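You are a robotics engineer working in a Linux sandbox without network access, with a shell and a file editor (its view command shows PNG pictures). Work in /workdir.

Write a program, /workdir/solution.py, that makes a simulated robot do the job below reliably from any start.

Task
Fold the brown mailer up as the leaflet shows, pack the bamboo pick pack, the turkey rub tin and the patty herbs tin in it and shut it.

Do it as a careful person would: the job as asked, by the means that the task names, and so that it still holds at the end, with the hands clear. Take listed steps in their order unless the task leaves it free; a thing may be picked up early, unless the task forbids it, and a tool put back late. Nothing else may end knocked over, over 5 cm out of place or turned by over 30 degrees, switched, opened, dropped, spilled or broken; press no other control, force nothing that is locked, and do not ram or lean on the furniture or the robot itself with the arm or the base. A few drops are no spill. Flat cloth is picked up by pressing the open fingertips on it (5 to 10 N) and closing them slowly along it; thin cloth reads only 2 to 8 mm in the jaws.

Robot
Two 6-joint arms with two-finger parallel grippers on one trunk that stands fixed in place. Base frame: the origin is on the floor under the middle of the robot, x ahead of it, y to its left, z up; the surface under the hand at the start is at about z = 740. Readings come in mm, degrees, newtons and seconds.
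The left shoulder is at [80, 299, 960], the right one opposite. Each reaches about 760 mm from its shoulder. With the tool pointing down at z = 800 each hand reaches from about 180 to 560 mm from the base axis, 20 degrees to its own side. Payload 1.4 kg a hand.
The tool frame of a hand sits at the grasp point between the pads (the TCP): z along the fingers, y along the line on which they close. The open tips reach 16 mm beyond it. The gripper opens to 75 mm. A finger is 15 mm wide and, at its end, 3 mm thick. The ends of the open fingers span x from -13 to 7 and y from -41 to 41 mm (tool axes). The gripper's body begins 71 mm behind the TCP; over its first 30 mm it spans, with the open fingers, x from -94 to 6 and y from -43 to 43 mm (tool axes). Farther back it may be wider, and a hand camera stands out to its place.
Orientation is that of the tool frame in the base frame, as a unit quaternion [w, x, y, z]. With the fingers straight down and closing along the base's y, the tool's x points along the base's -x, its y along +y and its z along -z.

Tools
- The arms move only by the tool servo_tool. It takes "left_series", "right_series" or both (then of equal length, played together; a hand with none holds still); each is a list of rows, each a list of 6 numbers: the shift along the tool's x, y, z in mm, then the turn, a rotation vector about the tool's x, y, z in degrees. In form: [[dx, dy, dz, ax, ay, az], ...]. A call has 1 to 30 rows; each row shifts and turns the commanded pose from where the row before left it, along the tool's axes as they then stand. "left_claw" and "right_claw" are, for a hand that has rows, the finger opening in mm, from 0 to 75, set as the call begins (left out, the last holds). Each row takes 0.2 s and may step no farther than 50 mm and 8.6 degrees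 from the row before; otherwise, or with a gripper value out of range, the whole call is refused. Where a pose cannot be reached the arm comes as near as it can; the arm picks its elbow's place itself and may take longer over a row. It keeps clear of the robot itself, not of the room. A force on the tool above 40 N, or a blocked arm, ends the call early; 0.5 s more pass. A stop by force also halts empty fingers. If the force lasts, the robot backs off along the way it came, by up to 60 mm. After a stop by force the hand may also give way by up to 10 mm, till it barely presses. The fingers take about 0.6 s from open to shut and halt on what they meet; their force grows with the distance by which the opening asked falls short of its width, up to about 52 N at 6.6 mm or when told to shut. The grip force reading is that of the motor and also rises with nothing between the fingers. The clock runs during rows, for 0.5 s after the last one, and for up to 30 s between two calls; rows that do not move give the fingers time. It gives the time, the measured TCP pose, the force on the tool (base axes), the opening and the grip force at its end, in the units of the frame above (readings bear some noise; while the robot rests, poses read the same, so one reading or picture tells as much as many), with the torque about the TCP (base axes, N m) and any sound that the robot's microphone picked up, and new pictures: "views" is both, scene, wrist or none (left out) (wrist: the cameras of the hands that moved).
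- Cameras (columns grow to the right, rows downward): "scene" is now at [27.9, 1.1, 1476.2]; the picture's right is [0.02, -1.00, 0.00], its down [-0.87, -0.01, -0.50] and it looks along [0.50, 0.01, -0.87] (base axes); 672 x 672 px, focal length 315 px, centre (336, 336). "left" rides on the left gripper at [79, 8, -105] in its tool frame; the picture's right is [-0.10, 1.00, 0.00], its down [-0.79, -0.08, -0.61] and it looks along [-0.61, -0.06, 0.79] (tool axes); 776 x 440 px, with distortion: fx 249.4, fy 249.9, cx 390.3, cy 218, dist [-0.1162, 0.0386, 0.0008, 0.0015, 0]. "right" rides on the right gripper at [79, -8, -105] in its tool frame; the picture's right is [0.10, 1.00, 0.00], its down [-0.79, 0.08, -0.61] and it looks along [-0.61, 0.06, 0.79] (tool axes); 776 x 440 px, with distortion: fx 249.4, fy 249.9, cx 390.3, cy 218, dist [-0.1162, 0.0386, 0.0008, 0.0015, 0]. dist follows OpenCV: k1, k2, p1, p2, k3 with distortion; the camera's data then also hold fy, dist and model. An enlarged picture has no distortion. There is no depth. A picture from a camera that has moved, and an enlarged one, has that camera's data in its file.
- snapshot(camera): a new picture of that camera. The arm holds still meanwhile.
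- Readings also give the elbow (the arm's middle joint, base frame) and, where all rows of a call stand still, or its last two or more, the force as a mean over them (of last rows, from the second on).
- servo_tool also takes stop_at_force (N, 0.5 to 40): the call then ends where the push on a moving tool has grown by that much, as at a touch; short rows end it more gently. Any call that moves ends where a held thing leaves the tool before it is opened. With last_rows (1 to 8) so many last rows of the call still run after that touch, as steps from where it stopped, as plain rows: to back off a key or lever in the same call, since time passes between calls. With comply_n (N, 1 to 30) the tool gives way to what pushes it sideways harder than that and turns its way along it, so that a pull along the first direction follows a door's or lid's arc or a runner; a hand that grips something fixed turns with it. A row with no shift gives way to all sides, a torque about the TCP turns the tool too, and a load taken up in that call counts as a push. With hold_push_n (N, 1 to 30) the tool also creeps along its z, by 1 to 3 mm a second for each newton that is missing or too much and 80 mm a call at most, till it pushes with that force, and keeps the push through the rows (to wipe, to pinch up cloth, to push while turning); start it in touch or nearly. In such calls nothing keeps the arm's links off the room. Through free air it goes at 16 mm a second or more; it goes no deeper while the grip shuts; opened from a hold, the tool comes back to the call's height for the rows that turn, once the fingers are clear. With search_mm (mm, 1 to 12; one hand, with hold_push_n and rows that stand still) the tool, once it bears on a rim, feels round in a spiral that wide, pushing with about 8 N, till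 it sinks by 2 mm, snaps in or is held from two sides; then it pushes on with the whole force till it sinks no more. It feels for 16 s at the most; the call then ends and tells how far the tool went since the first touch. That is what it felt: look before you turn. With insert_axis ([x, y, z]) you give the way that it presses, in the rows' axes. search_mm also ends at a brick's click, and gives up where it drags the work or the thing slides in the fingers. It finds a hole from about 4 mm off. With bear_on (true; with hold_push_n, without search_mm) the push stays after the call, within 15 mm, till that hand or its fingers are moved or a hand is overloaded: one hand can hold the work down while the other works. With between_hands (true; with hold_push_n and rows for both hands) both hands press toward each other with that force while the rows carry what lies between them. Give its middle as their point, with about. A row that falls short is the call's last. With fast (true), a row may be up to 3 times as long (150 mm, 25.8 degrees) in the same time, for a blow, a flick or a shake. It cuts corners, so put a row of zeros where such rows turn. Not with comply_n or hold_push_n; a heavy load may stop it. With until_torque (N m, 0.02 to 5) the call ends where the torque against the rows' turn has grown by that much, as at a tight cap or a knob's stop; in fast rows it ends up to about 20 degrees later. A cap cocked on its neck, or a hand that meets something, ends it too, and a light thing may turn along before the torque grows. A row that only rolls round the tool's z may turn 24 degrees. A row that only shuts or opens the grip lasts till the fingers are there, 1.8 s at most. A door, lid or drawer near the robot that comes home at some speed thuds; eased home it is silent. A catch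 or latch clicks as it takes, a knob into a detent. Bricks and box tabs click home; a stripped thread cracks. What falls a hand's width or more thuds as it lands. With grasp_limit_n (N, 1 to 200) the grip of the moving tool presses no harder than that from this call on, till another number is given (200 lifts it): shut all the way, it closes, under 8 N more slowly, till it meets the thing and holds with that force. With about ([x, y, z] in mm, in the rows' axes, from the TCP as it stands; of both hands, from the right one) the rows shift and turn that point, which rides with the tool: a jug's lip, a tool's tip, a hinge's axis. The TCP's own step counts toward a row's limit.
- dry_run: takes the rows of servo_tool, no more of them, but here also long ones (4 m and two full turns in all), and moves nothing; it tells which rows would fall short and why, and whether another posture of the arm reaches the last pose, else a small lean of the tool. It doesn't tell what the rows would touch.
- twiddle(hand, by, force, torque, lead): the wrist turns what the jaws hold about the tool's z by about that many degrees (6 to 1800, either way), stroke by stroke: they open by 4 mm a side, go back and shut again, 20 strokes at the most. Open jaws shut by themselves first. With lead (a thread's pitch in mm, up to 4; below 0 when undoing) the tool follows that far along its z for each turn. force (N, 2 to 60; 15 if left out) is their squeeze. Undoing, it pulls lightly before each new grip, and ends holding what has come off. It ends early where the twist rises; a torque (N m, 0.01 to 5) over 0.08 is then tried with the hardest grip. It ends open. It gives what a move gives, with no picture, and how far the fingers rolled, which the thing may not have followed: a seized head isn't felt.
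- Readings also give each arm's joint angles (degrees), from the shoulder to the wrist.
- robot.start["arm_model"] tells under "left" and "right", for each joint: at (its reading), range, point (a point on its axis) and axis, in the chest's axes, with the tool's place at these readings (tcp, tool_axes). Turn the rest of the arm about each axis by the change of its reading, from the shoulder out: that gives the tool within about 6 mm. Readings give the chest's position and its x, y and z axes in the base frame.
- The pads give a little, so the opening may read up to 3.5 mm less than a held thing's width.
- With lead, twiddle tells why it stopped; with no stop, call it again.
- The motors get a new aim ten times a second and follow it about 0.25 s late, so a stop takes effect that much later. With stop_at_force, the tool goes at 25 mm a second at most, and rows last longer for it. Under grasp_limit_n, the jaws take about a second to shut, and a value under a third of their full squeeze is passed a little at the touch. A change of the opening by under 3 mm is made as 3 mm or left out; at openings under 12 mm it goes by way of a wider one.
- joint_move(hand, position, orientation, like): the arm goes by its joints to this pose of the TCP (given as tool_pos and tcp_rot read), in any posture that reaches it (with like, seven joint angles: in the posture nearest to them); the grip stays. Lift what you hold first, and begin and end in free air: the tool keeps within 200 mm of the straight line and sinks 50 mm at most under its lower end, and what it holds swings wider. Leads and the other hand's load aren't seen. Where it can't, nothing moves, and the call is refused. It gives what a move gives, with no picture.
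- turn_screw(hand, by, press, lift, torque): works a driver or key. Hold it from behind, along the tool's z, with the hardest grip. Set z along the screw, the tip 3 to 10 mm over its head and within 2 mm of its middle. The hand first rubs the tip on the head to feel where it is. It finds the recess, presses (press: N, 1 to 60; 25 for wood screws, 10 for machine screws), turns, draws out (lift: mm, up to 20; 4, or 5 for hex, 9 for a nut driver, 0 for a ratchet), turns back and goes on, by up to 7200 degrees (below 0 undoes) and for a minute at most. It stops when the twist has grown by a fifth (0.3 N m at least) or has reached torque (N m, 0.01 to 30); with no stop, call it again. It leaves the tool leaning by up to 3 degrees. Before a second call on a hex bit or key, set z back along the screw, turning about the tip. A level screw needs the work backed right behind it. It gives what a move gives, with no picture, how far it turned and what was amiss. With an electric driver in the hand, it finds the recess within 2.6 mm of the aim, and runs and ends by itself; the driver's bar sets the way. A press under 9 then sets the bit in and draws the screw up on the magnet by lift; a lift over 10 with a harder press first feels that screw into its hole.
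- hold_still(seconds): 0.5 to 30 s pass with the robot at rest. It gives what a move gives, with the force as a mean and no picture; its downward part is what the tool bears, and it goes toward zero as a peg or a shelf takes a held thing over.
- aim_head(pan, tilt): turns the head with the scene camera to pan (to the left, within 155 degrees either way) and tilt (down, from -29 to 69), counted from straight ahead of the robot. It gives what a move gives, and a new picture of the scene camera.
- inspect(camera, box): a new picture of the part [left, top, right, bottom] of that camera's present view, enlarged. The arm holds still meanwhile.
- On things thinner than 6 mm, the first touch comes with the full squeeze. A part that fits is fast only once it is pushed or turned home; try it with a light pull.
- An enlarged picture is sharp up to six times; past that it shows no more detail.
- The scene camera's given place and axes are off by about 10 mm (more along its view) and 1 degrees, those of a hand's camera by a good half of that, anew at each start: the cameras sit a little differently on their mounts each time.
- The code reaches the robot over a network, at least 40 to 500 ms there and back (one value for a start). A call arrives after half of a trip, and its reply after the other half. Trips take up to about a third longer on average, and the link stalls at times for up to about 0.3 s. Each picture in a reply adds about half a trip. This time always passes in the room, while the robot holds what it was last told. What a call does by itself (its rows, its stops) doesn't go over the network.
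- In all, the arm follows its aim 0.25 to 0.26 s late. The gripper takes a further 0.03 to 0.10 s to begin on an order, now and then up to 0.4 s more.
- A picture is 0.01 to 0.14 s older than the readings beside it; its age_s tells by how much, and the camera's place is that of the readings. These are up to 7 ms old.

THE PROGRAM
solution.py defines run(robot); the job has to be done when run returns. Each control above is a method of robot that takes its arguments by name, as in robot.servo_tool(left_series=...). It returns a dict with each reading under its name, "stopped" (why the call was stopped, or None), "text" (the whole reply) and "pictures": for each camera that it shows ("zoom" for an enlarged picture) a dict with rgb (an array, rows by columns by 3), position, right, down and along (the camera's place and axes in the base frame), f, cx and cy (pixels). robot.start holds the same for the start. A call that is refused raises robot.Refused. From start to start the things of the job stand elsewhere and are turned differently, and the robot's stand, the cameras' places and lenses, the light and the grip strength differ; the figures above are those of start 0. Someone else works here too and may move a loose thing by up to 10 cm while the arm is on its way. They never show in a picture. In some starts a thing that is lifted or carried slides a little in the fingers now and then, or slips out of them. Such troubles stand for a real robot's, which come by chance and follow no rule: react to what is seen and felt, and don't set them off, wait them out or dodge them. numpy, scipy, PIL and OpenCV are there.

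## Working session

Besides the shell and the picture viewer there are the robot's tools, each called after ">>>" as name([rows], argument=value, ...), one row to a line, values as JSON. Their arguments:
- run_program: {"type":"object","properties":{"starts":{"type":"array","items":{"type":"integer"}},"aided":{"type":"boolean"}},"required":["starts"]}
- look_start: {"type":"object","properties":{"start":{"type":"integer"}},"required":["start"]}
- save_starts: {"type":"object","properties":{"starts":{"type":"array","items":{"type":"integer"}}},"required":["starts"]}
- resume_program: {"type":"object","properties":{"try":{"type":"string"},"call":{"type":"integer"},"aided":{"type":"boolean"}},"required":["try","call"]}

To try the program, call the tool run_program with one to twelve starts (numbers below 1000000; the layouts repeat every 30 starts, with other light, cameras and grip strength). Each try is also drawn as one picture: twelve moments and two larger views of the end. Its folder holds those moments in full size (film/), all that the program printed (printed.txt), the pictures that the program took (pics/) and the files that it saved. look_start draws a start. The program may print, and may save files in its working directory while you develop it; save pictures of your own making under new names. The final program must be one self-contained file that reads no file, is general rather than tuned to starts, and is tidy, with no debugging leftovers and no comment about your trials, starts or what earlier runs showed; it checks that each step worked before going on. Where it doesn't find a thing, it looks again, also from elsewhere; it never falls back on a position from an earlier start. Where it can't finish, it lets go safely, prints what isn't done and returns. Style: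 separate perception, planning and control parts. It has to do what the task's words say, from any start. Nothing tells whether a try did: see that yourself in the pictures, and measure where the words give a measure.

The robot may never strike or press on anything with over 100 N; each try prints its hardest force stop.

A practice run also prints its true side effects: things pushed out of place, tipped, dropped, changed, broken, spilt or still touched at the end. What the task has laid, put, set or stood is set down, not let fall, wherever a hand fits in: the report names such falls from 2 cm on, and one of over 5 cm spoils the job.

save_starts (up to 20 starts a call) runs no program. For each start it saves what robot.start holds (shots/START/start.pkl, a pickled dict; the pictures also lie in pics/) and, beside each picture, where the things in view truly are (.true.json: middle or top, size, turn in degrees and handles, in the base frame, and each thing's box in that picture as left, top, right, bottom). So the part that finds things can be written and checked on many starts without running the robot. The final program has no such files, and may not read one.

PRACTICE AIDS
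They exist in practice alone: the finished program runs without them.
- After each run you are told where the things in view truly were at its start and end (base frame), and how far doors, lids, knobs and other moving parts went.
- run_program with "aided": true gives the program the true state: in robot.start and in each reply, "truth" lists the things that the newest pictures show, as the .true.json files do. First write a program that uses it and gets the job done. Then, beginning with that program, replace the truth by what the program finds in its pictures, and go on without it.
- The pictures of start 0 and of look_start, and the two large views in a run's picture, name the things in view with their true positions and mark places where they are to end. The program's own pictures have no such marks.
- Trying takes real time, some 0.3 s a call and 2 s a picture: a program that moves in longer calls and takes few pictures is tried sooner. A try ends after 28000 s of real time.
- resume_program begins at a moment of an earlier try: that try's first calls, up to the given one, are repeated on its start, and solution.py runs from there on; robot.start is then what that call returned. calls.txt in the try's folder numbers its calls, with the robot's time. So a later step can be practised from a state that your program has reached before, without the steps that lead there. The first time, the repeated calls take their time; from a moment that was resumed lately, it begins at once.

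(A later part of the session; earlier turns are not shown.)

```bash
cd /workdir; cat src/60_job.py src/66_pack.py src/70_run.py
```

```text
# ======================================================================================
# Control: the state of the job, and moves that several steps use
# ======================================================================================

class Job:
    """What is known of the work.  The holder is the hand that keeps the mailer still; `grips` names gripped panels."""

    def __init__(self, robot):
        self.rig = Rig(robot)
        self.mailer = self.seen = self.layout = self.holder = None
        self.grips, self.seats, self.places = {}, {}, {}
        self.latched = set()

    # -- looking --

    def look(self, searches=((30, 3), (110, 3), (60, 30))):
        """Corrects what is expected of the mailer by pictures of all cameras.

        Each search tells how far off its place (mm) and its creases (degrees) may be; the first that fits is taken.
        """
        rig, expected = self.rig, self.mailer
        held = {hand: panel for hand, panel in self.grips.items() if panel in PANELS}
        for hand, panel in held.items():
            if rig.opening(hand) < 1:
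                raise Trouble(f"the panel '{panel}' has slipped from the {hand} hand")
        holds = [(panel, rig.point(hand, PADS), self.seats[hand]) for hand, panel in held.items()]
        sights = [rig.sight(rig.view(hand)) for hand in HANDS]
        for reach, doubt in searches:
            scene = rig.sight(rig.close_view(expected.point("floor", 0, 40, 40), 270 + reach))
            doubts = {crease: 0.3 if crease in self.latched else doubt for crease in CREASES}
            mailer, agreement = Tracker(expected, self.seen, doubts, sights + [scene], holds).locate(reach)
            if agreement > 0.6:
                self.mailer = self.seen = mailer
                for hand in held:
                    self._note_seat(hand)
                return
        raise Trouble("the mailer is not seen as it should be")

    def look_afresh(self):
        """Finds out how the mailer has sprung back after it was let go: from afar, then from both sides."""
        self.mailer = self.seen = self.mailer.moved(levelled(self.mailer.place))
        self.look(((40, 30), (110, 30)))
        for hand in HANDS:
            self.stand_by(hand)
        self.look(((30, 15),))

    def _note_seat(self, hand):
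        """Notes where on the flat blank a hand grips."""
        pads = carry(inverse(self.mailer.frame(self.grips[hand])), self.rig.point(hand, PADS))
        self.seats[hand] = pads * [1, 1, 0] + [0, 0, CARD / 2]

    def expect(self, angles):
        self.mailer = self.mailer.folded(angles)

    def find_blank(self):
        """Finds the flat blank.  Gives the picture that shows it."""
        rig = self.rig
        for _ in range(3):
            rough = find_blank(rig.look_over())
            if rough is not None:
                view = rig.close_view(carry(rough, BLANK_PIVOT), 290)
                sighting = fit_blank(view, rough)
                if sighting is not None:
                    self.mailer = self.seen = Mailer(levelled(view.camera @ sighting))
                    return view
        raise Trouble("the flat mailer was not found")

    def find_items(self, items):
        """Finds items on the table; where the head camera doesn't see one, the hands look for it."""
        rig, found = self.rig, {}

        def search(view):
            for item in items:
                sighting = find_item(view, item)
                if sighting is not None and sighting[1] > found.get(item, (None, 0.5))[1]:
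                    found[item] = sighting
            return len(found) == len(items)

        spots = [(self.places[item][:3, 3], 190) for item in items if item in self.places]
        spots += [((470, y, TABLE_Z), 300) for y in (310, -310, 0)]
        lookouts = [(hand, y) for y in (380, 150) for hand in HANDS]
        if not any(search(rig.close_view(*spot)) for spot in spots) and \
                not any(search(self._view_from_above(*lookout)) for lookout in lookouts):
            raise Trouble(" and ".join(item.name for item in items if item not in found) + " not found")
        self.places.update({item: place for item, (place, _) in found.items()})

    def _view_from_above(self, hand, y):
        self.rig.swing({hand: tool_at([360, outward(hand) * y, 1000], hand_turn(0, 0))})
        view = self.rig.view(hand)
        self.park(hand)
        return view

    # -- free moves --

    def park(self, *hands):
        self.rig.swing({hand: parked(hand) for hand in hands})

    def stand_by(self, hand):
        self.rig.swing({hand: beside(self.mailer, hand)})

    def let_go(self, hand, opening=28):
        """Takes the force off a hand, opens it by so much if it grips, and draws it back along its fingers."""
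        rig, tool = self.rig, self.rig.tool(hand)
        if self.holder == hand:
            self.holder = None
        self.work(hand, tool)
        if self.grips.pop(hand, None):
            self.work(hand, tool, claw=min(rig.opening(hand) + opening, WIDE_OPEN), grasp_limit_n=200, wait=2)
        else:
            tool = raised(tool, 15)
        self.work(hand, tool, backed_off(tool, 75), speed=150)

    def hover(self, slides):
        """Brings the shut fingers over the starts of their slides."""
        self.rig.swing({hand: raised(slide.aim(0).tool, 45) for hand, slide in slides.items()}, claws=dict.fromkeys(slides, 0))

    def slide(self, slides, press=3.5):
        """Presses the shut fingers on a thing and slides it over the table."""
        rig = self.rig
        rig.follow({hand: [raised(slide.aim(0).tool, 9)] for hand, slide in slides.items()}, speed=80)
        rig.follow({hand: [raised(slide.aim(0).tool, -3), slide.aim(0, press)] for hand, slide in slides.items()}, speed=GENTLY)
        rig.follow({hand: [slide.aim(share, press, 0.5 * press) for share in (0.02, 0.25, 0.5, 0.75, 1)]
                    for hand, slide in slides.items()}, speed=80)
        rig.follow({hand: [Aim(rig.tool(hand), press * DOWN, rig.goal[hand].point), rig.tool(hand), raised(rig.tool(hand), 50)]
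                    for hand in slides})

    # -- one hand holds the mailer, the other works on it --

    def approach(self, hand, plan, opening):
        """Brings a hand near the aim that a plan gives for the mailer, and makes sure that the mailer is still there."""
        for _ in range(3):
            place = self.mailer.place
            self.rig.swing({hand: raised(backed_off(plan(self.mailer).tool, 70), 12)}, claws={hand: opening})
            self.look()
            if apart(self.mailer.place, place) < 20:
                return plan(self.mailer)
            self.rig.line(hand, raised(self.rig.goal[hand].tool, 50))
        raise Trouble("the mailer doesn't lie still")

    def hold(self, hand, plan, force=18.0):
        """Presses the mailer on the table."""
        rig, aim = self.rig, self.approach(hand, plan, 0)
        rig.line(hand, raised(aim.tool, 9), speed=90)
        rig.line(hand, raised(aim.tool, -3), speed=GENTLY)
        force = min(force, rig.strongest(hand, DOWN, aim.point, lag=85))
        self.holder = hand
        self.work(hand, Aim(rig.tool(hand), force * DOWN, aim.point), speed=90)
        self.look()

    def work(self, hand, *aims, claw=None, **options):
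        """Moves a hand through aims, while the holder takes its push."""
        paths = {hand: [aim if isinstance(aim, Aim) else Aim(aim) for aim in aims]}
        if self.holder == other(hand):
            held = self.rig.goal[self.holder]
            if self.grips.get(self.holder) == "lid":
                paths[self.holder] = [Aim(held.tool, 5 * DOWN, held.point).against(aim) for aim in paths[hand]]
            else:
                paths[self.holder] = [Aim(held.tool, [*(-0.55 * aim.force[:2]), held.force[2]], held.point)
                                      for aim in paths[hand]]
        self.rig.follow(paths, claws=None if claw is None else {hand: claw}, **options)

    def pinch(self, hand, aim, panel, force=200, layers=1):
        """Shuts the fingers on a panel and checks that they have it."""
        self.grips[hand] = panel
        self.work(hand, aim, claw=0, grasp_limit_n=force, wait=4)
        if abs(self.rig.opening(hand) - layers * CARD + 0.5) > 1.5 * layers:
            raise Trouble(f"the {hand} hand missed the panel '{panel}'")
        self._note_seat(hand)

    def push_through(self, sweep, end, speed=80):
        """Brings the shut fingers to a panel and folds it to an angle.  Gives the force that this took."""
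        rig, hand, start = self.rig, sweep.hand, sweep.start
        ready = sweep.aim(start, gap=16)
        rig.swing({hand: backed_off(ready.tool, 50)}, claws={hand: 0})
        self.work(hand, ready, sweep.aim(start, gap=2), speed=90)
        angles = np.linspace(start, end, int((end - start) / 12) + 2)[1:]
        self.work(hand, *[sweep.aim(angle, sweep.force(angle)) for angle in angles], speed=speed)
        return sweep.force(end)


# ======================================================================================
# Steps: packing
# ======================================================================================

GENTLE_GRIP = 10.0


def set_box_free(job):
    """Leaves the box standing at its home, with both hands out of the way."""
    if job.holder is None:
        job.park(*HANDS)
        job.look()
        if apart(job.mailer.place, job.layout.at()) < 35:
            return
        hold_front_wall(job, hand_for(job.mailer.place))
    job.rig.line(job.holder, wall_grip(job.mailer.folded({"front": 88}), job.holder))
    job.let_go(job.holder)
    job.park(*HANDS)
    job.look()


def pick_up(job, item):
    """Takes an item off the table.  Gives the hand that has it, and the pose in which it took it."""
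    rig = job.rig
    job.find_items([item])
    for _ in range(6):
        if not job.layout.is_handy(item, job.places):
            stow(job, item, job.mailer.point("floor", 0, 0, 0))
            continue
        hand = hand_for(job.places[item])
        rig.swing({hand: raised(item_pick(rig.arms[hand], item, job.places) @ item_seat(item), 45)}, claws={hand: WIDE_OPEN})
        if item_in_view(job, hand, item) < 15:
            break
        job.park(hand)
        job.find_items([item])
    else:
        raise Trouble(f"the {item.name} could not be reached")
    tool = item_pick(rig.arms[hand], item, job.places) @ item_seat(item)
    rig.line(hand, raised(tool, 24))
    rig.settle(hand, within=2)
    rig.line(hand, tool, speed=60)
    job.grips[hand] = item.name
    rig.line(hand, tool, claw=0, grasp_limit_n=GENTLE_GRIP, wait=7)
    rig.line(hand, raised(tool, 26), speed=60)
    return hand, tool


def is_held(job, hand, item):
    return -6 < job.rig.opening(hand) - item.width < 4


def check_held(job, hand, item):
    if not is_held(job, hand, item):
        raise Trouble(f"the {item.name} is not in the hand")


def put_back(job, hand, tool):
    """Sets an item down where it was taken."""
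    rig, now = job.rig, job.rig.goal[hand].tool
    if np.linalg.norm((now - tool)[:2, 3]) > 5:
        rig.line(hand, raised(now, tool[2, 3] + 80 - now[2, 3]))
        rig.glide(hand, raised(tool, 80))
    rig.line(hand, tool, speed=60)


def put_in(job, item, hand):
    rig, seat = job.rig, item_seat(item)
    check_held(job, hand, item)
    rig.glide(hand, item_way_in(job.mailer, item, hand)[0] @ seat)
    check_held(job, hand, item)
    job.look()
    way = [frame @ seat for frame in item_way_in(job.mailer, item, hand)]
    rig.line(hand, *way[:4])
    check_held(job, hand, item)
    rig.settle(hand, within=1.5)
    rig.line(hand, *way[4:], speed=40)
    del job.grips[hand]
    rig.line(hand, way[-1], claw=item.width + 9, grasp_limit_n=200, wait=2)
    if item.round:
        rig.line(hand, backed_off(way[-1], 95))
    else:
        rig.line(hand, raised(way[-1], 32))
        rig.line(hand, raised(way[-1], 32), claw=0, wait=2)
        front = item.berth[1] - item.width / 2 + 2
        rig.line(hand, *[pack_push(job.mailer, hand, *spot) for spot in ((-32, 35), (-32, 11), (front, 11))], speed=50)
        rig.line(hand, *[pack_push(job.mailer, hand, *spot) for spot in ((-5, 12), (-15, 100))])
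    job.stand_by(hand)
    job.park(hand)


def place_inside(job, item):
    """Where an item lies on the mailer's floor (in the mailer's frame), or None."""
    sighting = find_item(job.rig.close_view(job.mailer.point("floor", 0, 0, 20), 150), item, CARD)
    if sighting is None:
        return None
    place = inverse(job.mailer.place) @ sighting[0]
    return place if abs(place[0, 3]) < HALF_LENGTH and abs(place[1, 3]) < HALF_DEPTH else None


def pack(job, item):
    set_box_free(job)
    if place_inside(job, item) is None:
        hand, tool = pick_up(job, item)
        try:
            put_in(job, item, hand)
        finally:
            if hand in job.grips and is_held(job, hand, item):
                put_back(job, hand, tool)
        job.look()
        if place_inside(job, item) is None:
            raise Trouble(f"the {item.name} is not seen in the mailer")
    job.places.pop(item, None)


# ======================================================================================
# The job
# ======================================================================================

STEPS = [
    ("calibrate the cameras", calibrate),
    ("find the things", survey),
    ("lay the mailer ready", make_room),
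    ("calibrate at the place of work", calibrate),
    ("fold the back and front walls", fold_long_walls),
    ("fold the left ears", partial(fold_ears, hand="left")),
    ("fold the right ears", partial(fold_ears, hand="right")),
    ("fold the right side wall", partial(fold_side, hand="right")),
    ("fold the left side wall", partial(fold_side, hand="left")),
    *[("pack the " + item.name, partial(pack, item=item)) for item in ITEMS],
    ("shut the lid", shut),
]
TRIES = 3


def let_go_of_all(job):
    for hand in sorted(HANDS, key=lambda hand: hand == job.holder):
        at_work = hand in job.grips or job.rig.point(hand)[2] < TABLE_Z + 190
        for move in [job.let_go] * int(at_work) + [job.park]:
            try:
                move(hand)
            except Trouble as trouble:
                print(f"While letting go: {trouble}")


def carry_out(job, name, step):
    """Tries a step till it works.  Gives whether it did."""
    for tried in range(TRIES):
        try:
            if tried and step not in (calibrate, survey, make_room):
                job.look_afresh()
            step(job)
            return True
        except Trouble as trouble:
            print(f"Trying to {name}: {trouble}")
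            let_go_of_all(job)
    return False


def run(robot):
    job = Job(robot)
    for index, (name, step) in enumerate(STEPS):
        if not carry_out(job, name, step):
            print("Not done: " + "; ".join(name for name, _ in STEPS[index:]))
            return
    print("The mailer is folded, packed and shut.")
```

```bash
cd /workdir; cat src/00_head.py src/10_geometry.py src/20_mailer.py src/21_items.py src/22_arm.py
```

```text
"""Folds a roll-end mailer from its flat blank, packs three things into it and shuts it.

Lengths are in mm, angles in degrees, forces in N.  Poses are 4 x 4 matrices.
"""
import re
from functools import cached_property, partial

import cv2
import numpy as np
from scipy.ndimage import map_coordinates
from scipy.spatial.transform import Rotation

TABLE_Z = 740.0
HANDS = ("left", "right")


class Trouble(Exception):
    """A step did not work and can't be repaired where it was noticed."""


# ======================================================================================
# Geometry
# ======================================================================================

def unit(v):
    v = np.asarray(v, float)
    return v / np.linalg.norm(v)


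def cos(degrees):
    return np.cos(np.radians(degrees))


def sin(degrees):
    return np.sin(np.radians(degrees))


def wrap(degrees):
    return (degrees + 180.0) % 360.0 - 180.0


def turn(vector):
    """Rotation matrix of a rotation vector in degrees."""
    return cv2.Rodrigues(np.radians(np.asarray(vector, float)))[0]


def turn_vector(matrix):
    return np.degrees(Rotation.from_matrix(matrix[:3, :3]).as_rotvec())


def rot_x(angle):
    return turn([angle, 0, 0])


def rot_y(angle):
    return turn([0, angle, 0])


def rot_z(angle):
    return turn([0, 0, angle])


def pose(position=(0, 0, 0), rotation=np.eye(3)):
    matrix = np.eye(4)
    matrix[:3, :3] = rotation
    matrix[:3, 3] = position
    return matrix


def twist(six):
    return pose(six[:3], turn(six[3:]))


def about(point, rotation):
    """The pose that turns things about a point."""
    return pose(point - rotation @ point, rotation)


def inverse(matrix):
    return pose(-matrix[:3, :3].T @ matrix[:3, 3], matrix[:3, :3].T)


def carry(matrix, points):
    return np.asarray(points, float) @ matrix[:3, :3].T + matrix[:3, 3]


def shifted(matrix, shift):
    return pose(matrix[:3, 3] + shift, matrix[:3, :3])


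def difference(a, b):
    """Shift and turn (base axes) that lead from pose b to pose a."""
    return np.r_[a[:3, 3] - b[:3, 3], turn_vector(a[:3, :3] @ b[:3, :3].T)]


def displaced(matrix, step):
    """The pose after a shift and a turn (base axes) about its own origin."""
    return pose(matrix[:3, 3] + step[:3], turn(step[3:]) @ matrix[:3, :3])


def blend(a, b, share):
    return displaced(a, difference(b, a) * share)


def yaw_of(matrix):
    return np.degrees(np.arctan2(matrix[1, 0], matrix[0, 0]))


def on_table(x, y, yaw, height=0.0):
    return pose([x, y, TABLE_Z + height], rot_z(yaw))


def levelled(matrix, height=0.0):
    """The pose laid flat on the table."""
    return on_table(*matrix[:2, 3], yaw_of(matrix), height)


def apart(a, b, lever=100.0):
    """How far two poses are apart, with their turn counted on a lever."""
    step = difference(a, b)
    return np.linalg.norm(step[:3]) + lever * np.radians(np.linalg.norm(step[3:]))


def minimise(misses, values, rounds, outliers=None, nudge=1e-3):
    """Gauss-Newton on a vector of misses; the first `outliers` of them count less once they pass 1."""
    values = np.array(values, float)
    for _ in range(rounds):
        miss = misses(values)
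        slopes = np.stack([(misses(values + nudge * axis) - miss) / nudge for axis in np.eye(len(values))], 1)
        weight = np.ones(len(miss))
        if outliers:
            weight[:outliers] = 1 / (1 + miss[:outliers] ** 2)
        weighted = slopes.T * weight
        values -= np.linalg.solve(weighted @ slopes + 1e-9 * np.eye(len(values)), weighted @ miss)
    return values


# ======================================================================================
# Models: the mailer
#
# Mailer frame: origin under the middle of its floor, x to its right, y to its lid, z up.
# Panels are named by kind, with "+" or "-" for the side of x on which they lie.
# ======================================================================================

CARD = 3.0
HALF_DEPTH = 56.4
HALF_LENGTH = 98.2
WALL = 63.0
EAR_X = 95.0
WING_X = 87.0
LID = 109.5


class Panel:
    """A flat piece of the blank.  Its outline runs anticlockwise; cut edges are the free ones."""

    def __init__(self, parent, pivot, axis, outline, joined):
        self.parent = parent
        self.pivot = np.array([*pivot, CARD / 2])
        self.axis = np.array([*axis, 0.0])
        self.outline = np.array(outline, float)
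        self.joined = set(joined)

    def mirrored(self, flip_x):
        """The same panel on the other side of the y axis (flip_x) or of the x axis."""
        flip = np.array([-1, 1] if flip_x else [1, -1])
        count = len(self.outline)
        return Panel(self.parent, self.pivot[:2] * flip, -self.axis[:2] * flip, (self.outline * flip)[::-1],
                     [(count - 2 - edge) % count for edge in self.joined])


def _both_halves(half):
    return half + [(-x, y) for x, y in half[::-1]]


def _build_panels():
    notch = [(4, -109.2), (8.5, -112.5), (11, -119.4)]
    corner = [(83, 264), (81.3, 272.6), (76.4, 280), (69, 284.8), (60.5, 286.5)]
    panels = {
        "floor": Panel(None, (0, 0), (1, 0), _both_halves([(98.2, -56.4), (98.2, 56.4)]), range(4)),
        "front": Panel("floor", (0, -56.4), (-1, 0), _both_halves(notch + [(96, -119.4), (96, -56.4)]), [3, 4, 5]),
        "back": Panel("floor", (0, 56.4), (1, 0), _both_halves([(96, 56.4), (96, 119.5)]), range(4)),
        "lid": Panel("back", (0, 119.5), (1, 0), _both_halves([(88.3, 119.5), (88.3, 229)]), range(4)),
        "tuck": Panel("lid", (0, 229), (1, 0), _both_halves([(83, 229)] + corner), [11]),
    }
    back_ear = Panel("back", (95, 0), (0, -1),
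                     [(95, 59.3), (144.5, 59.3), (148.3, 63), (148.3, 101), (123, 115.3), (95, 117.4)], [5])
    front_ear = back_ear.mirrored(flip_x=False)
    front_ear.parent = "front"
    right_side = {
        "back_ear": back_ear,
        "front_ear": front_ear,
        "outer": Panel("floor", (98.2, 0), (0, -1), [(98.2, -58), (162.2, -58), (162.2, 58), (98.2, 58)], [1, 3]),
        "rim": Panel("outer+", (161.2, 0), (0, -1), [(161.2, -53.6), (168, -53.6), (168, 53.6), (161.2, 53.6)], [1, 3]),
        "inner": Panel("rim+", (168, 0), (0, -1), [(168, -53.6), (230.2, -51.3), (230.2, 51.3), (168, 53.6)], [3]),
        "wing": Panel("lid", (87, 0), (0, -1),
                      [(87, 122), (97, 123.3), (110, 129.8), (122, 140.5), (133, 154.2), (141.8, 168), (141.8, 203.8),
                       (87, 223.3)], [7]),
    }
    for name, panel in right_side.items():
        panels[name + "+"] = panel
        panels[name + "-"] = panel.mirrored(flip_x=True)
        panels[name + "-"].parent = panel.parent.replace("+", "-")
    return panels


PANELS = _build_panels()
CREASES = list(PANELS)[1:]
SIDES = {1: "+", -1: "-"}
DOUBLE_WALL = {"outer": 90, "rim": 80, "inner": 99, "front_ear": 90, "back_ear": 90}


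class Mailer:
    """Where the mailer is and how far each crease is folded."""

    def __init__(self, place, angles=None):
        self.place = place
        self.angles = {**dict.fromkeys(CREASES, 0.0), **(angles or {})}
        self._frames = {"floor": place}

    def folded(self, angles):
        return Mailer(self.place, {**self.angles, **angles})

    def moved(self, place):
        return Mailer(place, self.angles)

    def frame(self, name):
        """The pose that takes a panel's points from the flat blank to the base frame."""
        if name not in self._frames:
            panel = PANELS[name]
            self._frames[name] = self.frame(panel.parent) @ about(panel.pivot, turn(panel.axis * self.angles[name]))
        return self._frames[name]

    def point(self, name, *flat):
        return carry(self.frame(name), flat)

    def direction(self, name, *flat):
        return self.frame(name)[:3, :3] @ np.array(flat, float)

    def tilt(self):
        return np.degrees(np.arcsin(-self.place[2, 1]))

    def rocked(self, tilt):
        """The mailer rocked back over its back crease, so that its front is in the air."""
        return self.moved(self.place @ about(PANELS["back"].pivot, rot_x(-tilt)))

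    def heeled(self, side, tilt):
        """The mailer heeled over to a side, whose outer wall stays flat on the table."""
        outer = "outer" + SIDES[side]
        return self.moved(self.place @ about(PANELS[outer].pivot, rot_y(side * tilt))).folded({outer: tilt})


# ======================================================================================
# Models: the things to pack
# ======================================================================================

class Item:
    """A thing to pack.  Its frame is under its middle, x along its length.  Its berth is in the mailer's frame."""

    def __init__(self, name, colour, length, width, height, berth):
        self.name, self.colour, self.width, self.height, self.berth = name, np.array(colour), width, height, berth
        self.round = length == width
        if self.round:
            outline = [(width / 2 * cos(angle), width / 2 * sin(angle)) for angle in range(0, 360, 15)]
        else:
            outline = [(x * length / 2, y * width / 2) for x in (-1, 0, 1) for y in (-1, 1)]
        self.corners = np.array([(x, y, z) for x, y in outline for z in (0, height)], float)
        self.radius = np.linalg.norm(outline, axis=1).max()


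ITEMS = (Item("bamboo pick pack", (0.29, -1.42), 100, 40, 18, (0, 34)),
         Item("turkey rub tin", (1.04, -0.44), 53, 53, 20, (36, -15)),
         Item("patty herbs tin", (-0.48, -0.70), 53, 53, 20, (-36, -15)))


# ======================================================================================
# Models: the arms
# ======================================================================================

JOINTS = [0, 1, 3, 4, 5, 6]
TIP = np.array([0.0, 0.0, 16.0])
PADS = np.array([[0.0, 0.0, 14.0], [0.0, 0.0, -2.0], [-10.0, 0.0, 4.0]])
WIDE_OPEN = 75.0
POINTING_DOWN = np.diag([-1.0, 1.0, -1.0])
JOINT_STIFFNESS = np.array([80.0, 80.0, 80.0, 10.0, 10.0, 10.0])
READY_JOINTS = np.array([20.0, 25.0, 105.0, 30.0, 90.0, 0.0])
FRICTION_LEAD = np.array([0.12, 0.26, 0.17, 0.11, 0.15, 0.14])


def read_pose(reply, hand):
    w, x, y, z = reply[hand + "_tcp_rot"]
    return pose(reply[hand + "_tool_pos"], Rotation.from_quat([x, y, z, w]).as_matrix())


def read_joints(reply, hand):
    return np.array(reply[hand + "_joint angles"], float)[JOINTS]


def _block(xs, ys, zs):
    return np.array([(x, y, z) for x in xs for y in ys for z in zs], float)


def _rod(start, end, radius):
    ball = np.array([unit(corner) for corner in _block(*[(-1, 0, 1)] * 3) if corner.any()])
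    return np.vstack([start + radius * ball, end + radius * ball])


def hand_parts(opening):
    """Convex pieces that enclose a hand (tool frame): its fingers, their rail, the motor and the camera."""
    gap = opening / 2
    fingers = [np.vstack([_block((-9, 7), (gap - 1, gap + 5), [17]), _block((-96, 8), (gap - 1, gap + 29), [-71])]) * [1, side, 1]
               for side in (-1, 1)]
    return fingers + [_block((-97, 9), (-56, 56), (-108, -69)), _rod([-44, 0, -135], [-44, 0, -215], 46),
                      _rod([0, 0, -125], [80, 0, -120], 14), _rod([85, 0, -112], [85, 0, -112], 32)]


class ArmModel:
    """Kinematics of one arm: as its motors read it, and as it truly stands.

    The true pose adds joint offsets, sag under the arm's weight and a shift of its foot.
    These, with the seat of the hand camera, are the `errors` that the calibration finds.
    """

    SPREAD = np.r_[[2, 2.5, 2.5, 5, 3, 3], [0.15, 0.25, 1.0, 1.0], [3, 3, 3, 0.5, 0.5, 0.5], [5, 5, 5, 0.6, 0.6, 0.6]]

    def __init__(self, description, chest, camera_seat):
        self.zero = np.array(description["at"], float)[JOINTS]
        self.limits = np.array(description["range"], float)[JOINTS]
        self.points = np.array(description["point"], float)[JOINTS] + chest
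        self.axes = np.array([unit(description["axis"][joint]) for joint in JOINTS])
        self.tool = pose(np.array(description["tcp"]) + chest,
                         Rotation.from_matrix(np.array(description["tool_axes"]).T).as_matrix())
        self.camera_seat = camera_seat
        self.errors = np.zeros(len(self.SPREAD))

    def chain(self, joints):
        """Tool pose, and a point and the axis of each joint, at these readings."""
        rotation, shift = np.eye(3), np.zeros(3)
        points, axes = np.empty((6, 3)), np.empty((6, 3))
        for i in range(6):
            points[i], axes[i] = rotation @ self.points[i] + shift, rotation @ self.axes[i]
            rotation = rotation @ turn(self.axes[i] * (joints[i] - self.zero[i]))
            shift = points[i] - rotation @ self.points[i]
        return pose(shift, rotation) @ self.tool, points, axes

    def as_read(self, joints):
        return self.chain(joints)[0]

    def jacobian(self, joints, point=(0, 0, 0)):
        tool, points, axes = self.chain(joints)
        return np.vstack([np.cross(axes, carry(tool, point) - points).T, axes.T])

    def weight_torques(self, joints):
        """Torques (N m) of the arm's own weight on joints 2 to 5."""
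        tool, points, axes = self.chain(joints)
        centres = np.array([(points[1] + points[2]) / 2, (points[2] + points[3]) / 2, points[4], points[5],
                            carry(tool, [-35, 0, -95])])
        weights = np.array([1.3, 1.0, 0.45, 0.4, 0.7]) * 9.81e-3
        arms = [weights[i - 1:] @ (centres[i - 1:] - points[i]) for i in range(1, 5)]
        return np.array([axis[1] * arm[0] - axis[0] * arm[1] for axis, arm in zip(axes[1:5], arms)])

    def truly(self, joints, errors=None, torques=None):
        errors = self.errors if errors is None else errors
        bent = joints + errors[:6]
        bent[1:5] += errors[6:10] * (self.weight_torques(joints) if torques is None else torques)
        foot = pose(errors[10:13]) @ about(self.points[0], turn(errors[13:16]))
        return foot @ self.as_read(bent)

    def body(self, joints, opening):
        """Convex pieces that enclose the hand and the arm (base frame)."""
        tool, (read, points, _) = self.truly(joints), self.chain(joints)
        wrist = carry(tool @ inverse(read), points[3:5])
        links = [_rod(points[1], points[2], 62), _rod(points[2], wrist[0], 58), _rod(wrist[0], wrist[1], 62)]
        return [carry(tool, part) for part in hand_parts(opening)] + links

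    def seat(self, errors=None):
        """Pose of the hand camera in the tool frame."""
        return self.camera_seat @ twist((self.errors if errors is None else errors)[16:22])

    def solve(self, goal, joints, forward=None):
        """Joint readings near `joints` that bring the tool to the goal, or None."""
        forward = forward or self.truly
        joints = np.array(joints, float)
        scale = np.array([1, 1, 1, 200, 200, 200.0])
        for _ in range(40):
            miss = difference(goal, forward(joints))
            miss = np.r_[miss[:3], np.radians(miss[3:])] * scale
            if np.linalg.norm(miss) < 0.05:
                return joints
            jacobian = self.jacobian(joints) * scale[:, None]
            step = np.degrees(np.linalg.solve(jacobian.T @ jacobian + 25 * np.eye(6), jacobian.T @ miss))
            joints += step * min(1.0, 20 / np.abs(step).max())
        return None

    def margin(self, joints):
        """How far the joint nearest to its limit is from it."""
        return min((joints - self.limits[:, 0]).min(), (self.limits[:, 1] - joints).min())

    def ease(self, tool):
        """The joints' margin at a tool pose; below 0 if the pose is out of reach or the camera meets the trunk."""
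        joints = self.solve(tool, READY_JOINTS)
        camera = carry(tool, [90, 0, -115])
        return -1.0 if joints is None or (camera[0] < 180 and camera[2] < 950) else self.margin(joints)

    def bearing(self, place):
        """Heading and distance of a place from the shoulder."""
        offset = place[:2] - self.points[0][:2]
        return np.degrees(np.arctan2(offset[1], offset[0])), np.linalg.norm(offset)

    def yield_to(self, joints, force, point, torque=(0, 0, 0)):
        """How far the soft joints' aim must lead them for a point of the tool to push with this force."""
        return np.degrees(self.jacobian(joints, point).T @ np.r_[force, torque] / 1000 / JOINT_STIFFNESS)
```

```bash
cd /workdir; cat src/40_plan.py src/42_table_plan.py src/44_folds.py
```

```text
# ======================================================================================
# Planning: hand poses
# ======================================================================================

DOWN = np.array([0.0, 0.0, -1.0])


class Aim:
    """A true tool pose to go to, and the force (and torque, N mm) with which a point of the tool is to push there."""

    def __init__(self, tool, force=(0, 0, 0), point=TIP, torque=(0, 0, 0)):
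        self.tool, self.force, self.point = tool, np.array(force, float), np.array(point, float)
        self.torque = np.array(torque, float)

    def place(self):
        return carry(self.tool, self.point)

    def against(self, pushing):
        """This aim for a hand that also has to bear the push of another."""
        return Aim(self.tool, self.force - pushing.force, self.point,
                   self.torque - np.cross(pushing.place() - self.place(), pushing.force))


def hand_turn(heading, lean, roll=0.0):
    """Fingers leaning from straight down toward a heading.  At roll 0 the camera trails, at 90 it is on their right."""
    return rot_z(heading) @ rot_y(-lean) @ rot_z(roll) @ POINTING_DOWN


def tool_at(place, rotation, point=TIP):
    """The tool pose that puts a point of the tool at this place."""
    return pose(np.asarray(place, float) - rotation @ np.asarray(point, float), rotation)


def other(hand):
    return "right" if hand == "left" else "left"


def outward(hand):
    return 1 if hand == "left" else -1


def parked(hand):
    return tool_at([270, outward(hand) * 400, 950], hand_turn(0, 0))


def calibration_poses(hand, place):
    """Varied poses from which the hand camera sees much of the blank."""
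    side = outward(hand)
    middle = carry(place, [0, 40, 0])
    middle[0] = np.clip(middle[0], 400, 480)
    settings = [(-30, 70, 110, 20, 10, 10), (-20, 60, 80, 45, 40, -60), (40, -20, 100, 45, 20, 50),
                (0, 100, 80, 80, 35, 85), (-60, -30, 90, 20, 25, -75), (50, 40, 120, 10, 35, 0),
                (-10, -50, 80, 60, 10, -20)]
    return [tool_at(middle + [dx, side * dy, height], hand_turn(-side * heading, lean, side * roll))
            for dx, dy, height, heading, lean, roll in settings]


def side_of(hand):
    """The side of the mailer's x on which a hand works."""
    return -outward(hand)


def attitude(mailer, hand, inward, back, spin):
    """Fingers leaning toward the mailer's middle and toward its back.  Spin 0: camera outward, 90: to the front."""
    side = side_of(hand)
    return (rot_z(yaw_of(mailer.place)) @ rot_y(side * inward) @ rot_x(back) @ rot_z(90 + side * (90 - spin))
            @ POINTING_DOWN)


def beside(mailer, hand):
    """Where a hand waits between two jobs on its side of the mailer."""
    return tool_at(mailer.point("floor", side_of(hand) * 265, -30, 135), attitude(mailer, hand, 25, 12, 45))


def backed_off(tool, distance):
    return shifted(tool, -distance * tool[:3, 2])


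def raised(tool, height):
    return shifted(tool, -height * DOWN)


def leading_corner(rotation, opening, direction):
    """The point of the fingertips that comes first in a direction (tool frame)."""
    corners = np.array([[x, side * (opening / 2 + 3), TIP[2]] for x in (-7, 6) for side in (-1, 1)])
    lead = corners @ rotation.T @ unit(direction)
    weights = np.exp(lead - lead.max())
    return weights @ corners / weights.sum()


def touch(place, rotation, direction, force=(0, 0, 0), opening=0):
    """The fingertips touching a place as they come along a direction."""
    corner = leading_corner(rotation, opening, direction)
    return Aim(tool_at(place, rotation, corner), force, corner)


def grip(mailer, panel, spot, heading, face, force=(0, 0, 0)):
    """The fingertips on both faces of a panel, pointing along a heading of the flat blank; tool y is its z * face."""
    z, y = mailer.direction(panel, cos(heading), sin(heading), 0), mailer.direction(panel, 0, 0, face)
    return Aim(tool_at(mailer.point(panel, *spot, CARD / 2), np.c_[np.cross(y, z), y, z]), force)


def between(table, key):
    """A row of a table, interpolated at a value of its first column."""
    table = np.array(table, float)
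    return [np.interp(key, table[:, 0], column) for column in table.T[1:]]


# ======================================================================================
# Planning: making room on the table, and packing
# ======================================================================================

BLANK_PIVOT = np.array([0.0, 45.0, CARD])
PRESS_SPOTS = np.array([(side * x, y, CARD) for side in SIDES for x, y in (
    (20, -95), (70, -95), (115, -78), (146, -20), (146, 35), (128, 88), (108, 165), (68, 190), (20, 200))])


def hand_for(place):
    return "left" if place[1, 3] > 0 else "right"


class Slide:
    """The way of the shut fingers that press on a point of a thing while it moves about a middle."""

    def __init__(self, arm, start, move, middle):
        self.arm, self.start, self.middle = arm, start, middle
        self.step = difference(move @ pose(middle), pose(middle))
        for self.roll in (0, 40, -40, 80, -80, 0):
            if min(arm.ease(raised(self.aim(share).tool, height)) for share in (0, 1) for height in (0, 50)) > 5:
                break

    def point(self, share):
        return carry(pose(share * self.step[:3]) @ about(self.middle, turn(share * self.step[3:])), self.start)

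    def aim(self, share, press=0.0, pull=0.0):
        point = self.point(share)
        heading, distance = self.arm.bearing(point)
        onward = self.point(share + 0.01) - point
        return touch(point, hand_turn(heading, np.interp(distance, [380, 640], [14, 47]), self.roll), DOWN,
                     press * DOWN + pull * onward / (np.linalg.norm(onward) + 0.03))


def distance_to_way(points, start, end):
    way = (end - start)[:2]
    offsets = np.atleast_2d(points)[:, :2] - start[:2]
    shares = np.clip(offsets @ way / (way @ way + 1e-9), 0, 1)
    return np.linalg.norm(offsets - shares[:, None] * way, axis=1).min()


def gap_to_others(item, spot, places):
    return min((np.linalg.norm(place[:3, 3] - spot) - thing.radius - item.radius
                for thing, place in places.items() if thing is not item), default=np.inf)


class Layout:
    """Where on the table the work is done, and where the things wait for it."""

    def __init__(self, table, arms):
        self.table, self.arms = table, arms
        self.home = np.clip(table.front + 70, 420, 435)
        flat_places = [on_table(x, 0, -90) for x in np.arange(self.home, 325, -5)]
        self.flat = next((place for place in flat_places if table.room(carry(place, BORDER)).min() > 22), flat_places[-1])

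    def at(self, ahead=0.0, y=0.0, yaw=0.0):
        """A place of the mailer near its home, with its front to the robot."""
        return on_table(self.home + ahead, y, yaw - 90)

    def is_handy(self, item, places):
        """Whether an item lies where a hand can take it from above."""
        spot = places[item][:3, 3]
        distance = self.arms[hand_for(places[item])].bearing(spot)[1]
        return distance < (490 if item.round else 430) and spot[0] > 290 and gap_to_others(item, spot, places) > 15

    def is_stowed(self, item, places):
        return self.is_handy(item, places) and abs(places[item][1, 3]) > 335 + item.radius

    def stowage(self, item, places, obstacles):
        """The best spot beside the work to which an item can be slid in a straight line."""
        start = places[item][:3, 3]
        obstacles = np.vstack([obstacles] + [carry(place, thing.corners) for thing, place in places.items() if thing is not item])
        nearest, farthest = max(self.table.front + 45 + item.radius, 325), 510 if item.round else 455
        spots = [np.array([x, np.sign(start[1]) * (y + item.radius), TABLE_Z])
                 for x in np.linspace(nearest, farthest, 2 + (nearest < 335)) for y in (362, 405)]
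        return min(spots, key=lambda spot: np.linalg.norm(spot - start)
                   + 20 * max(35 - gap_to_others(item, spot, places), 0)
                   + 20 * max(item.radius + 12 - distance_to_way(obstacles, start, spot), 0)
                   + 20 * max(item.radius + 35 - self.table.room(spot)[0], 0))

    def is_laid_ready(self, place, leniency=1):
        return np.all(np.abs(difference(place, self.flat)[[0, 1, 5]]) < leniency * np.array([14, 25, 5]))

    def next_blank_place(self, place, places):
        """Where to slide the blank next, on its way to its place for folding."""
        goal, yaw = carry(self.flat, BLANK_PIVOT), yaw_of(place)
        to_turn = wrap(yaw_of(self.flat) - yaw)
        turned = to_turn / np.ceil(abs(to_turn) / 62 + 1e-6)
        start, border = carry(place, BLANK_PIVOT), BORDER[::4] - BLANK_PIVOT
        enough = min(20, self.table.room(carry(self.flat, BORDER)).min() - 1)

        def cost(option):
            pivot, step = option
            lack = 0.0
            for share in (0.2, 0.4, 0.6, 0.8, 1.0):
                points = start + share * (pivot - start) + border @ rot_z(yaw + share * step).T
                rooms = [self.table.room(points).min(), points[:, 0].min() - 125]
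                rooms += [np.linalg.norm(points - spot[:3, 3], axis=1).min() - thing.radius for thing, spot in places.items()]
                lack += max((0.4 + 0.6 * share) * enough - min(rooms), 0)
            return np.linalg.norm(pivot - goal) + 4 * abs(turned - step) + 4 * lack

        pivot, step = min(((goal + [dx, dy, 0], step) for dx in range(-30, 61, 15) for dy in range(-100, 101, 25)
                           for step in (turned, turned / 2)), key=cost)
        return pose(pivot - rot_z(yaw + step) @ BLANK_PIVOT, rot_z(yaw + step))

    def blank_slides(self, start, end):
        """Both hands slide the blank.  They press far apart, so that their friction can turn it."""
        pivot, slides = carry(start, BLANK_PIVOT), {}
        for hand in HANDS:
            ways = np.array([carry(place, PRESS_SPOTS) for place in (start, blend(start, end, 0.5), end)])
            aside = outward(hand) * (ways[1] - carry(blend(start, end, 0.5), BLANK_PIVOT))[:, 1]
            overhang = np.maximum(max(self.table.front + 25, 270) - ways[..., 0].min(0), 0)
            too_far = np.maximum(np.linalg.norm((ways - self.arms[hand].points[0])[..., :2], axis=2).max(0) - 560, 0)
            slides[hand] = Slide(self.arms[hand], ways[0, np.argmax(aside - 2 * overhang - too_far)], end @ inverse(start), pivot)
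        return slides


def item_slide(arm, item, place, spot):
    top = carry(place, [0, 0, item.height])
    return Slide(arm, top, pose(spot - place[:3, 3]), top)


def item_seat(item):
    """The tool's pose in the frame of an item that it holds."""
    return tool_at([0, 0, 5], hand_turn(0, 15 if item.round else 0))


def item_pick(arm, item, places):
    """The item's frame, turned so that the hand can take it and the open fingers keep off the other items."""
    place = places[item]
    heading = arm.bearing(place[:3, 3])[0]
    yaws = [heading + by for by in (0, 25, -25, 50, -50, 75, -75)] if item.round else [yaw_of(place), yaw_of(place) + 180]
    others = [spot[:3, 3] for thing, spot in places.items() if thing is not item]

    def merit(frame):
        ease = min(arm.ease(raised(frame @ item_seat(item), height)) for height in (0, 60))
        fingers = carry(frame, [[0, -45, 0], [0, 45, 0]])
        room = min((np.linalg.norm(fingers - spot, axis=1).min() for spot in others), default=99)
        return 1000 * (ease > 3) + 10 * min(room, 65) + min(ease, 20) - 0.1 * abs(wrap(yaw_of(frame) - heading))

    return max((pose(place[:3, 3], rot_z(yaw)) for yaw in yaws), key=merit)


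def item_way_in(mailer, item, hand):
    """An item's frames on its way into the mailer: beside it, over its wall, over its berth, low, and set down."""
    side, (x, y) = side_of(hand), item.berth
    rotation = rot_z(90 if item.round else 90 + 90 * side)
    entry, rest = (y - 6, y) if item.round else (0, 0)
    outside = side * (HALF_LENGTH + item.radius + 55)
    spots = [(outside, -20, 26), (outside, -20, 80), (x, entry, 80), (x, entry, 30), (x, entry, 8), (x, rest, 7), (x, rest, 1)]
    return [mailer.place @ pose(spot, rotation) for spot in spots]


def pack_push(mailer, hand, y, height):
    """The shut fingers in front of the pick pack, to push it to the back wall."""
    return tool_at(mailer.point("floor", 0, y, height), attitude(mailer, hand, 0, np.interp(y, [-25, 16], [0, 18]), 0))


# ======================================================================================
# Planning: the folds
# ======================================================================================

class Pry:
    """Lifting a flap that lies flat, by the friction of one open finger on its cut edge."""

    OPENING = 30.0

    def __init__(self, mailer, hand, crease, panel, edge, back):
        self.mailer, self.crease, self.panel = mailer, crease, panel
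        self.side = side_of(hand)
        self.edge = np.array([self.side * edge[0], edge[1], 1.0])
        self.radius = edge[0] - abs(PANELS[crease].pivot[0])
        self.rotation = attitude(mailer, hand, 14, back, 90)
        self.corner = np.array([6.0 if back > 3 else 0.0, -self.side * self.OPENING / 2, TIP[2] + 1])

    def aim(self, angle, offset, press=0.0, lift=0.0):
        """The finger at an offset (inward, backward, up) from the edge, pressing on it and lifting it."""
        state = self.mailer.folded({self.crease: angle})
        place = state.point(self.panel, *(self.edge + np.array(offset) * [-self.side, 1, 1]))
        return Aim(tool_at(place, self.rotation, self.corner),
                   state.direction(self.panel, -self.side * press, 0, lift), self.corner)

    def offset_of(self, tool, angle=0.0):
        frame = self.mailer.folded({self.crease: angle}).frame(self.panel)
        return (carry(inverse(frame) @ tool, self.corner) - self.edge) * [-self.side, 1, 1]


BACK_WALL_ROLL = [(15, 42, 12), (30, 40, 2), (45, 35, -10), (60, 28, -20), (75, 20, -28), (90, 10, -33), (102, 3, -36)]


def wing_grip(mailer, back, wing, heading, push=0.0, weight=0.0, depth=30, lid=None):
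    """The left hand on the left wing, with the back wall at an angle."""
    state = mailer.folded({"back": back, "lid": np.clip(back / 4, 0, 5) if lid is None else lid, "wing-": wing})
    return grip(state, "wing-", (depth - 141.8, 182), heading, -1, state.direction("lid", 0, 0, push) + weight * DOWN)


def floor_press(mailer, force=0.0, pull=(0, 0, 0)):
    """The right hand's shut fingers on the floor, clear of the lid as it comes over."""
    return touch(mailer.point("floor", 60, -25, CARD), attitude(mailer, "right", 30, 32, 10), DOWN, force * (DOWN + pull))


def lid_rest(mailer):
    """The right hand's shut fingers on the lid of the flat blank."""
    return touch(mailer.point("lid", 40, 150, CARD), attitude(mailer, "right", 15, 25, 45), DOWN)


class WingHold:
    """The left hand's grip on the left wing as it was seen, and the aims that put the mailer into other states."""

    def __init__(self, mailer, tool):
        self.seat = inverse(mailer.frame("wing-")) @ tool

    def aim(self, mailer, back, lid, wing, weight=0.0, push=0.0):
        state = mailer.folded({"back": back, "lid": lid, "wing-": wing})
        return Aim(state.frame("wing-") @ self.seat, state.direction("lid", 0, 0, push) + weight * DOWN)


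def back_press(mailer, back, force=0.0, gap=0.0):
    """The right hand's shut fingers on the outside of the back wall, which already leans over the floor."""
    state = mailer.folded({"back": back})
    normal = state.direction("back", 0, 0, 1)
    return touch(state.point("back", 62, 110, -gap), attitude(mailer, "right", 14, -2, 30), normal,
                 force * unit(normal + 2 * DOWN))


def wall_grip(mailer, hand, weight=0.0):
    """A hand on its own half of the front wall, leaning out of the other hand's way.  It bears on the crease."""
    side = side_of(hand)
    tool = grip(mailer, "front", (side * 54, -93), 90 + side * 30, -side).tool
    return Aim(tool, weight * DOWN, carry(inverse(tool), mailer.point("floor", side * 45, -HALF_DEPTH, 0)))


def heeling(mailer, hand, tilt, weight):
    """The hand on the front wall heels the mailer over and so folds the far side's crease against the table."""
    side = side_of(other(hand))
    state = mailer.heeled(side, tilt)
    tool = wall_grip(state, hand).tool
    return Aim(tool, weight * DOWN, carry(inverse(tool), state.point("outer" + SIDES[side], side * 155, 0, 0)))


class Sweep:
    """Folding a panel with the shut fingers on its outer face.

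    `leanings` holds the hand's attitude for a few angles of the crease, `torques` what the crease takes (N mm).
    """

    def __init__(self, mailer, hand, crease, spot, leanings, torques, weight=0.0):
        self.mailer, self.hand, self.crease, self.weight = mailer, hand, crease, weight
        self.spot = np.array([side_of(hand) * spot[0], spot[1]])
        self.leanings, self.torques = leanings, torques
        self.start = mailer.angles[crease]
        panel = PANELS[crease]
        self.radius = np.linalg.norm(np.cross(panel.axis, [*self.spot, CARD / 2] - panel.pivot))

    def aim(self, angle, force=0.0, gap=0.0):
        state = self.mailer.folded({self.crease: angle})
        normal = state.direction(self.crease, 0, 0, 1)
        rotation = attitude(self.mailer, self.hand, *between(self.leanings, angle))
        return touch(state.point(self.crease, *self.spot, -gap), rotation, normal,
                     force * normal + min(force, self.weight) * DOWN)

    def force(self, angle):
        """A crease that has been folded before gives easily up to the angle of that fold."""
        share = np.clip((angle - self.start) / (11 + 0.8 * max(self.start, 0)), 0, 1)
        return share * between(self.torques, angle)[0] / self.radius

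    def lag(self, angle, tool):
        """By how many degrees the fingers are short of an angle."""
        aim, normal = self.aim(angle), self.mailer.folded({self.crease: angle}).direction(self.crease, 0, 0, 1)
        return np.degrees((carry(aim.tool, aim.point) - carry(tool, aim.point)) @ normal / self.radius)


def ear_sweep(mailer, hand, wall):
    if wall == "front":
        spot, leanings = (139, -79), [(-15, 15, 36, 0), (45, 33, 25, 45), (100, 40, 12, 80), (170, 28, 0, 90)]
    else:
        spot, leanings = (139, 74), [(15, 54, -8, 100), (40, 54, 0, 100), (60, 54, 16, 95), (80, 46, 24, 60),
                                     (100, 38, 22, 20), (120, 32, 16, -10), (160, 28, 22, -10)]
    return Sweep(mailer, hand, f"{wall}_ear{SIDES[side_of(hand)]}", spot, leanings, [(0, 90)], 1.0 * (wall == "back"))


def ear_grip(mailer, hand, force=0.0):
    """The fingers on both faces of a back ear, by which the back wall is pulled upright."""
    side = side_of(hand)
    ear = "back_ear" + SIDES[side]
    tool = grip(mailer, ear, (side * 127, 92), -90 - side * 38, side).tool
    return Aim(tool, force * unit(mailer.direction("back", 0, -1, 1)))


class Roll:
    """Raising a side wall, rolling its inner wall over the ears, and pinching the two together."""

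    OPENING = 75.0
    REACH = 22.0

    def __init__(self, mailer, hand):
        self.mailer, self.hand, self.side = mailer, hand, side_of(hand)
        self.outer, self.rim, self.inner = (kind + SIDES[self.side] for kind in ("outer", "rim", "inner"))
        self.far_finger = np.array([0.0, self.side * (self.OPENING / 2 + 1.5), TIP[2]])

    def state(self, raised, rolled=0.0):
        rim = min(0.7 * rolled, 90)
        return self.mailer.folded({self.outer: raised, self.rim: rim, self.inner: rolled - rim})

    def raising(self, angle, force=0.0, gap=0.0):
        """The shut fingers under the end of the inner wall."""
        state, slope = self.state(angle), max(angle, 62.0)
        along = self.mailer.direction("floor", self.side * cos(slope), 0, sin(slope))
        normal = self.mailer.direction("floor", -self.side * sin(slope), 0, cos(slope))
        place = state.point(self.inner, self.side * 230.2, 0, 0) - self.REACH * along - gap * normal
        push = state.direction(self.inner, -self.side * np.tan(np.radians(max(slope - angle - 20, 0))), 0, 1)
        return touch(place, attitude(self.mailer, self.hand, *between([(45, 40, 10), (90, 25, 22)], angle), 90), normal,
                     force * push)

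    def rolling(self, angle):
        """The far one of the open fingers on the inner wall.  It drags toward the wall's end, so that the rim folds."""
        state, lever = self.state(90, angle), between([(45, 26), (130, 42)], angle)[0]
        rotation = attitude(self.mailer, self.hand, *between([(45, 10), (90, 0)], angle), 28, 90)
        return Aim(tool_at(state.point(self.inner, self.side * (168 + lever), 0, -1), rotation, self.far_finger),
                   125 / lever * state.direction(self.inner, self.side * 0.6, 0, 1), self.far_finger)

    def straddling(self, height, force=0.0):
        """The fingers on both sides of the double wall."""
        place = self.mailer.point("floor", self.side * 95, 0, height)
        return Aim(tool_at(place, attitude(self.mailer, self.hand, 0, 28, 90)), force * DOWN)


class LidHand:
    """A hand that lies level at a side edge of the lid, with one finger before the lid and one behind."""

    ALONG = 177.0
    SLANT = 20.0
    LEVER = 38.0

    def __init__(self, hand):
        self.side = side_of(hand)
        self.wing = "wing" + SIDES[self.side]

    def clamp(self, mailer, weight=0.0):
        """The fingers on both faces of the lid.  They bear on its hinge."""
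        tool = grip(mailer, "lid", (self.side * 64, self.ALONG), 90 + (90 + self.SLANT) * self.side, self.side).tool
        return Aim(tool, weight * DOWN, carry(inverse(tool), mailer.point("lid", self.side * 45, 119.5, CARD / 2)))

    def folding(self, mailer, angle, force=0.0, gap=0.0):
        """The front one of the wide open fingers on the outside of the wing."""
        state, finger = mailer.folded({self.wing: angle}), [0, self.side * (39 + 1.5 * cos(angle)), TIP[2]]
        place = state.point(self.wing, self.side * (WING_X + self.LEVER), self.ALONG, -gap)
        return Aim(tool_at(place, self.clamp(state).tool[:3, :3], finger), state.direction(self.wing, 0, 0, force), finger)

    def pinching(self, mailer):
        """The fingers closing on the wing and the lid; they push inward so that the wing doesn't wedge them out."""
        return Aim(self.clamp(mailer).tool, mailer.direction("lid", -self.side * 2.0, 0, 0))


def tuck_sweep(mailer):
    return Sweep(mailer, "left", "tuck", (25, 265), [(0, 35, 0, 0), (60, 35, 15, 0), (120, 30, 42, 0)], [(0, 250)])


def lid_press(mailer, force=0.0, gap=0.0):
    """The left hand's shut fingers on top of the lid, near its front edge."""
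    normal = mailer.direction("lid", 0, 0, 1)
    return touch(mailer.point("lid", -10, 214, -gap), attitude(mailer, "left", 20, 8, 20), normal, force * normal)
```

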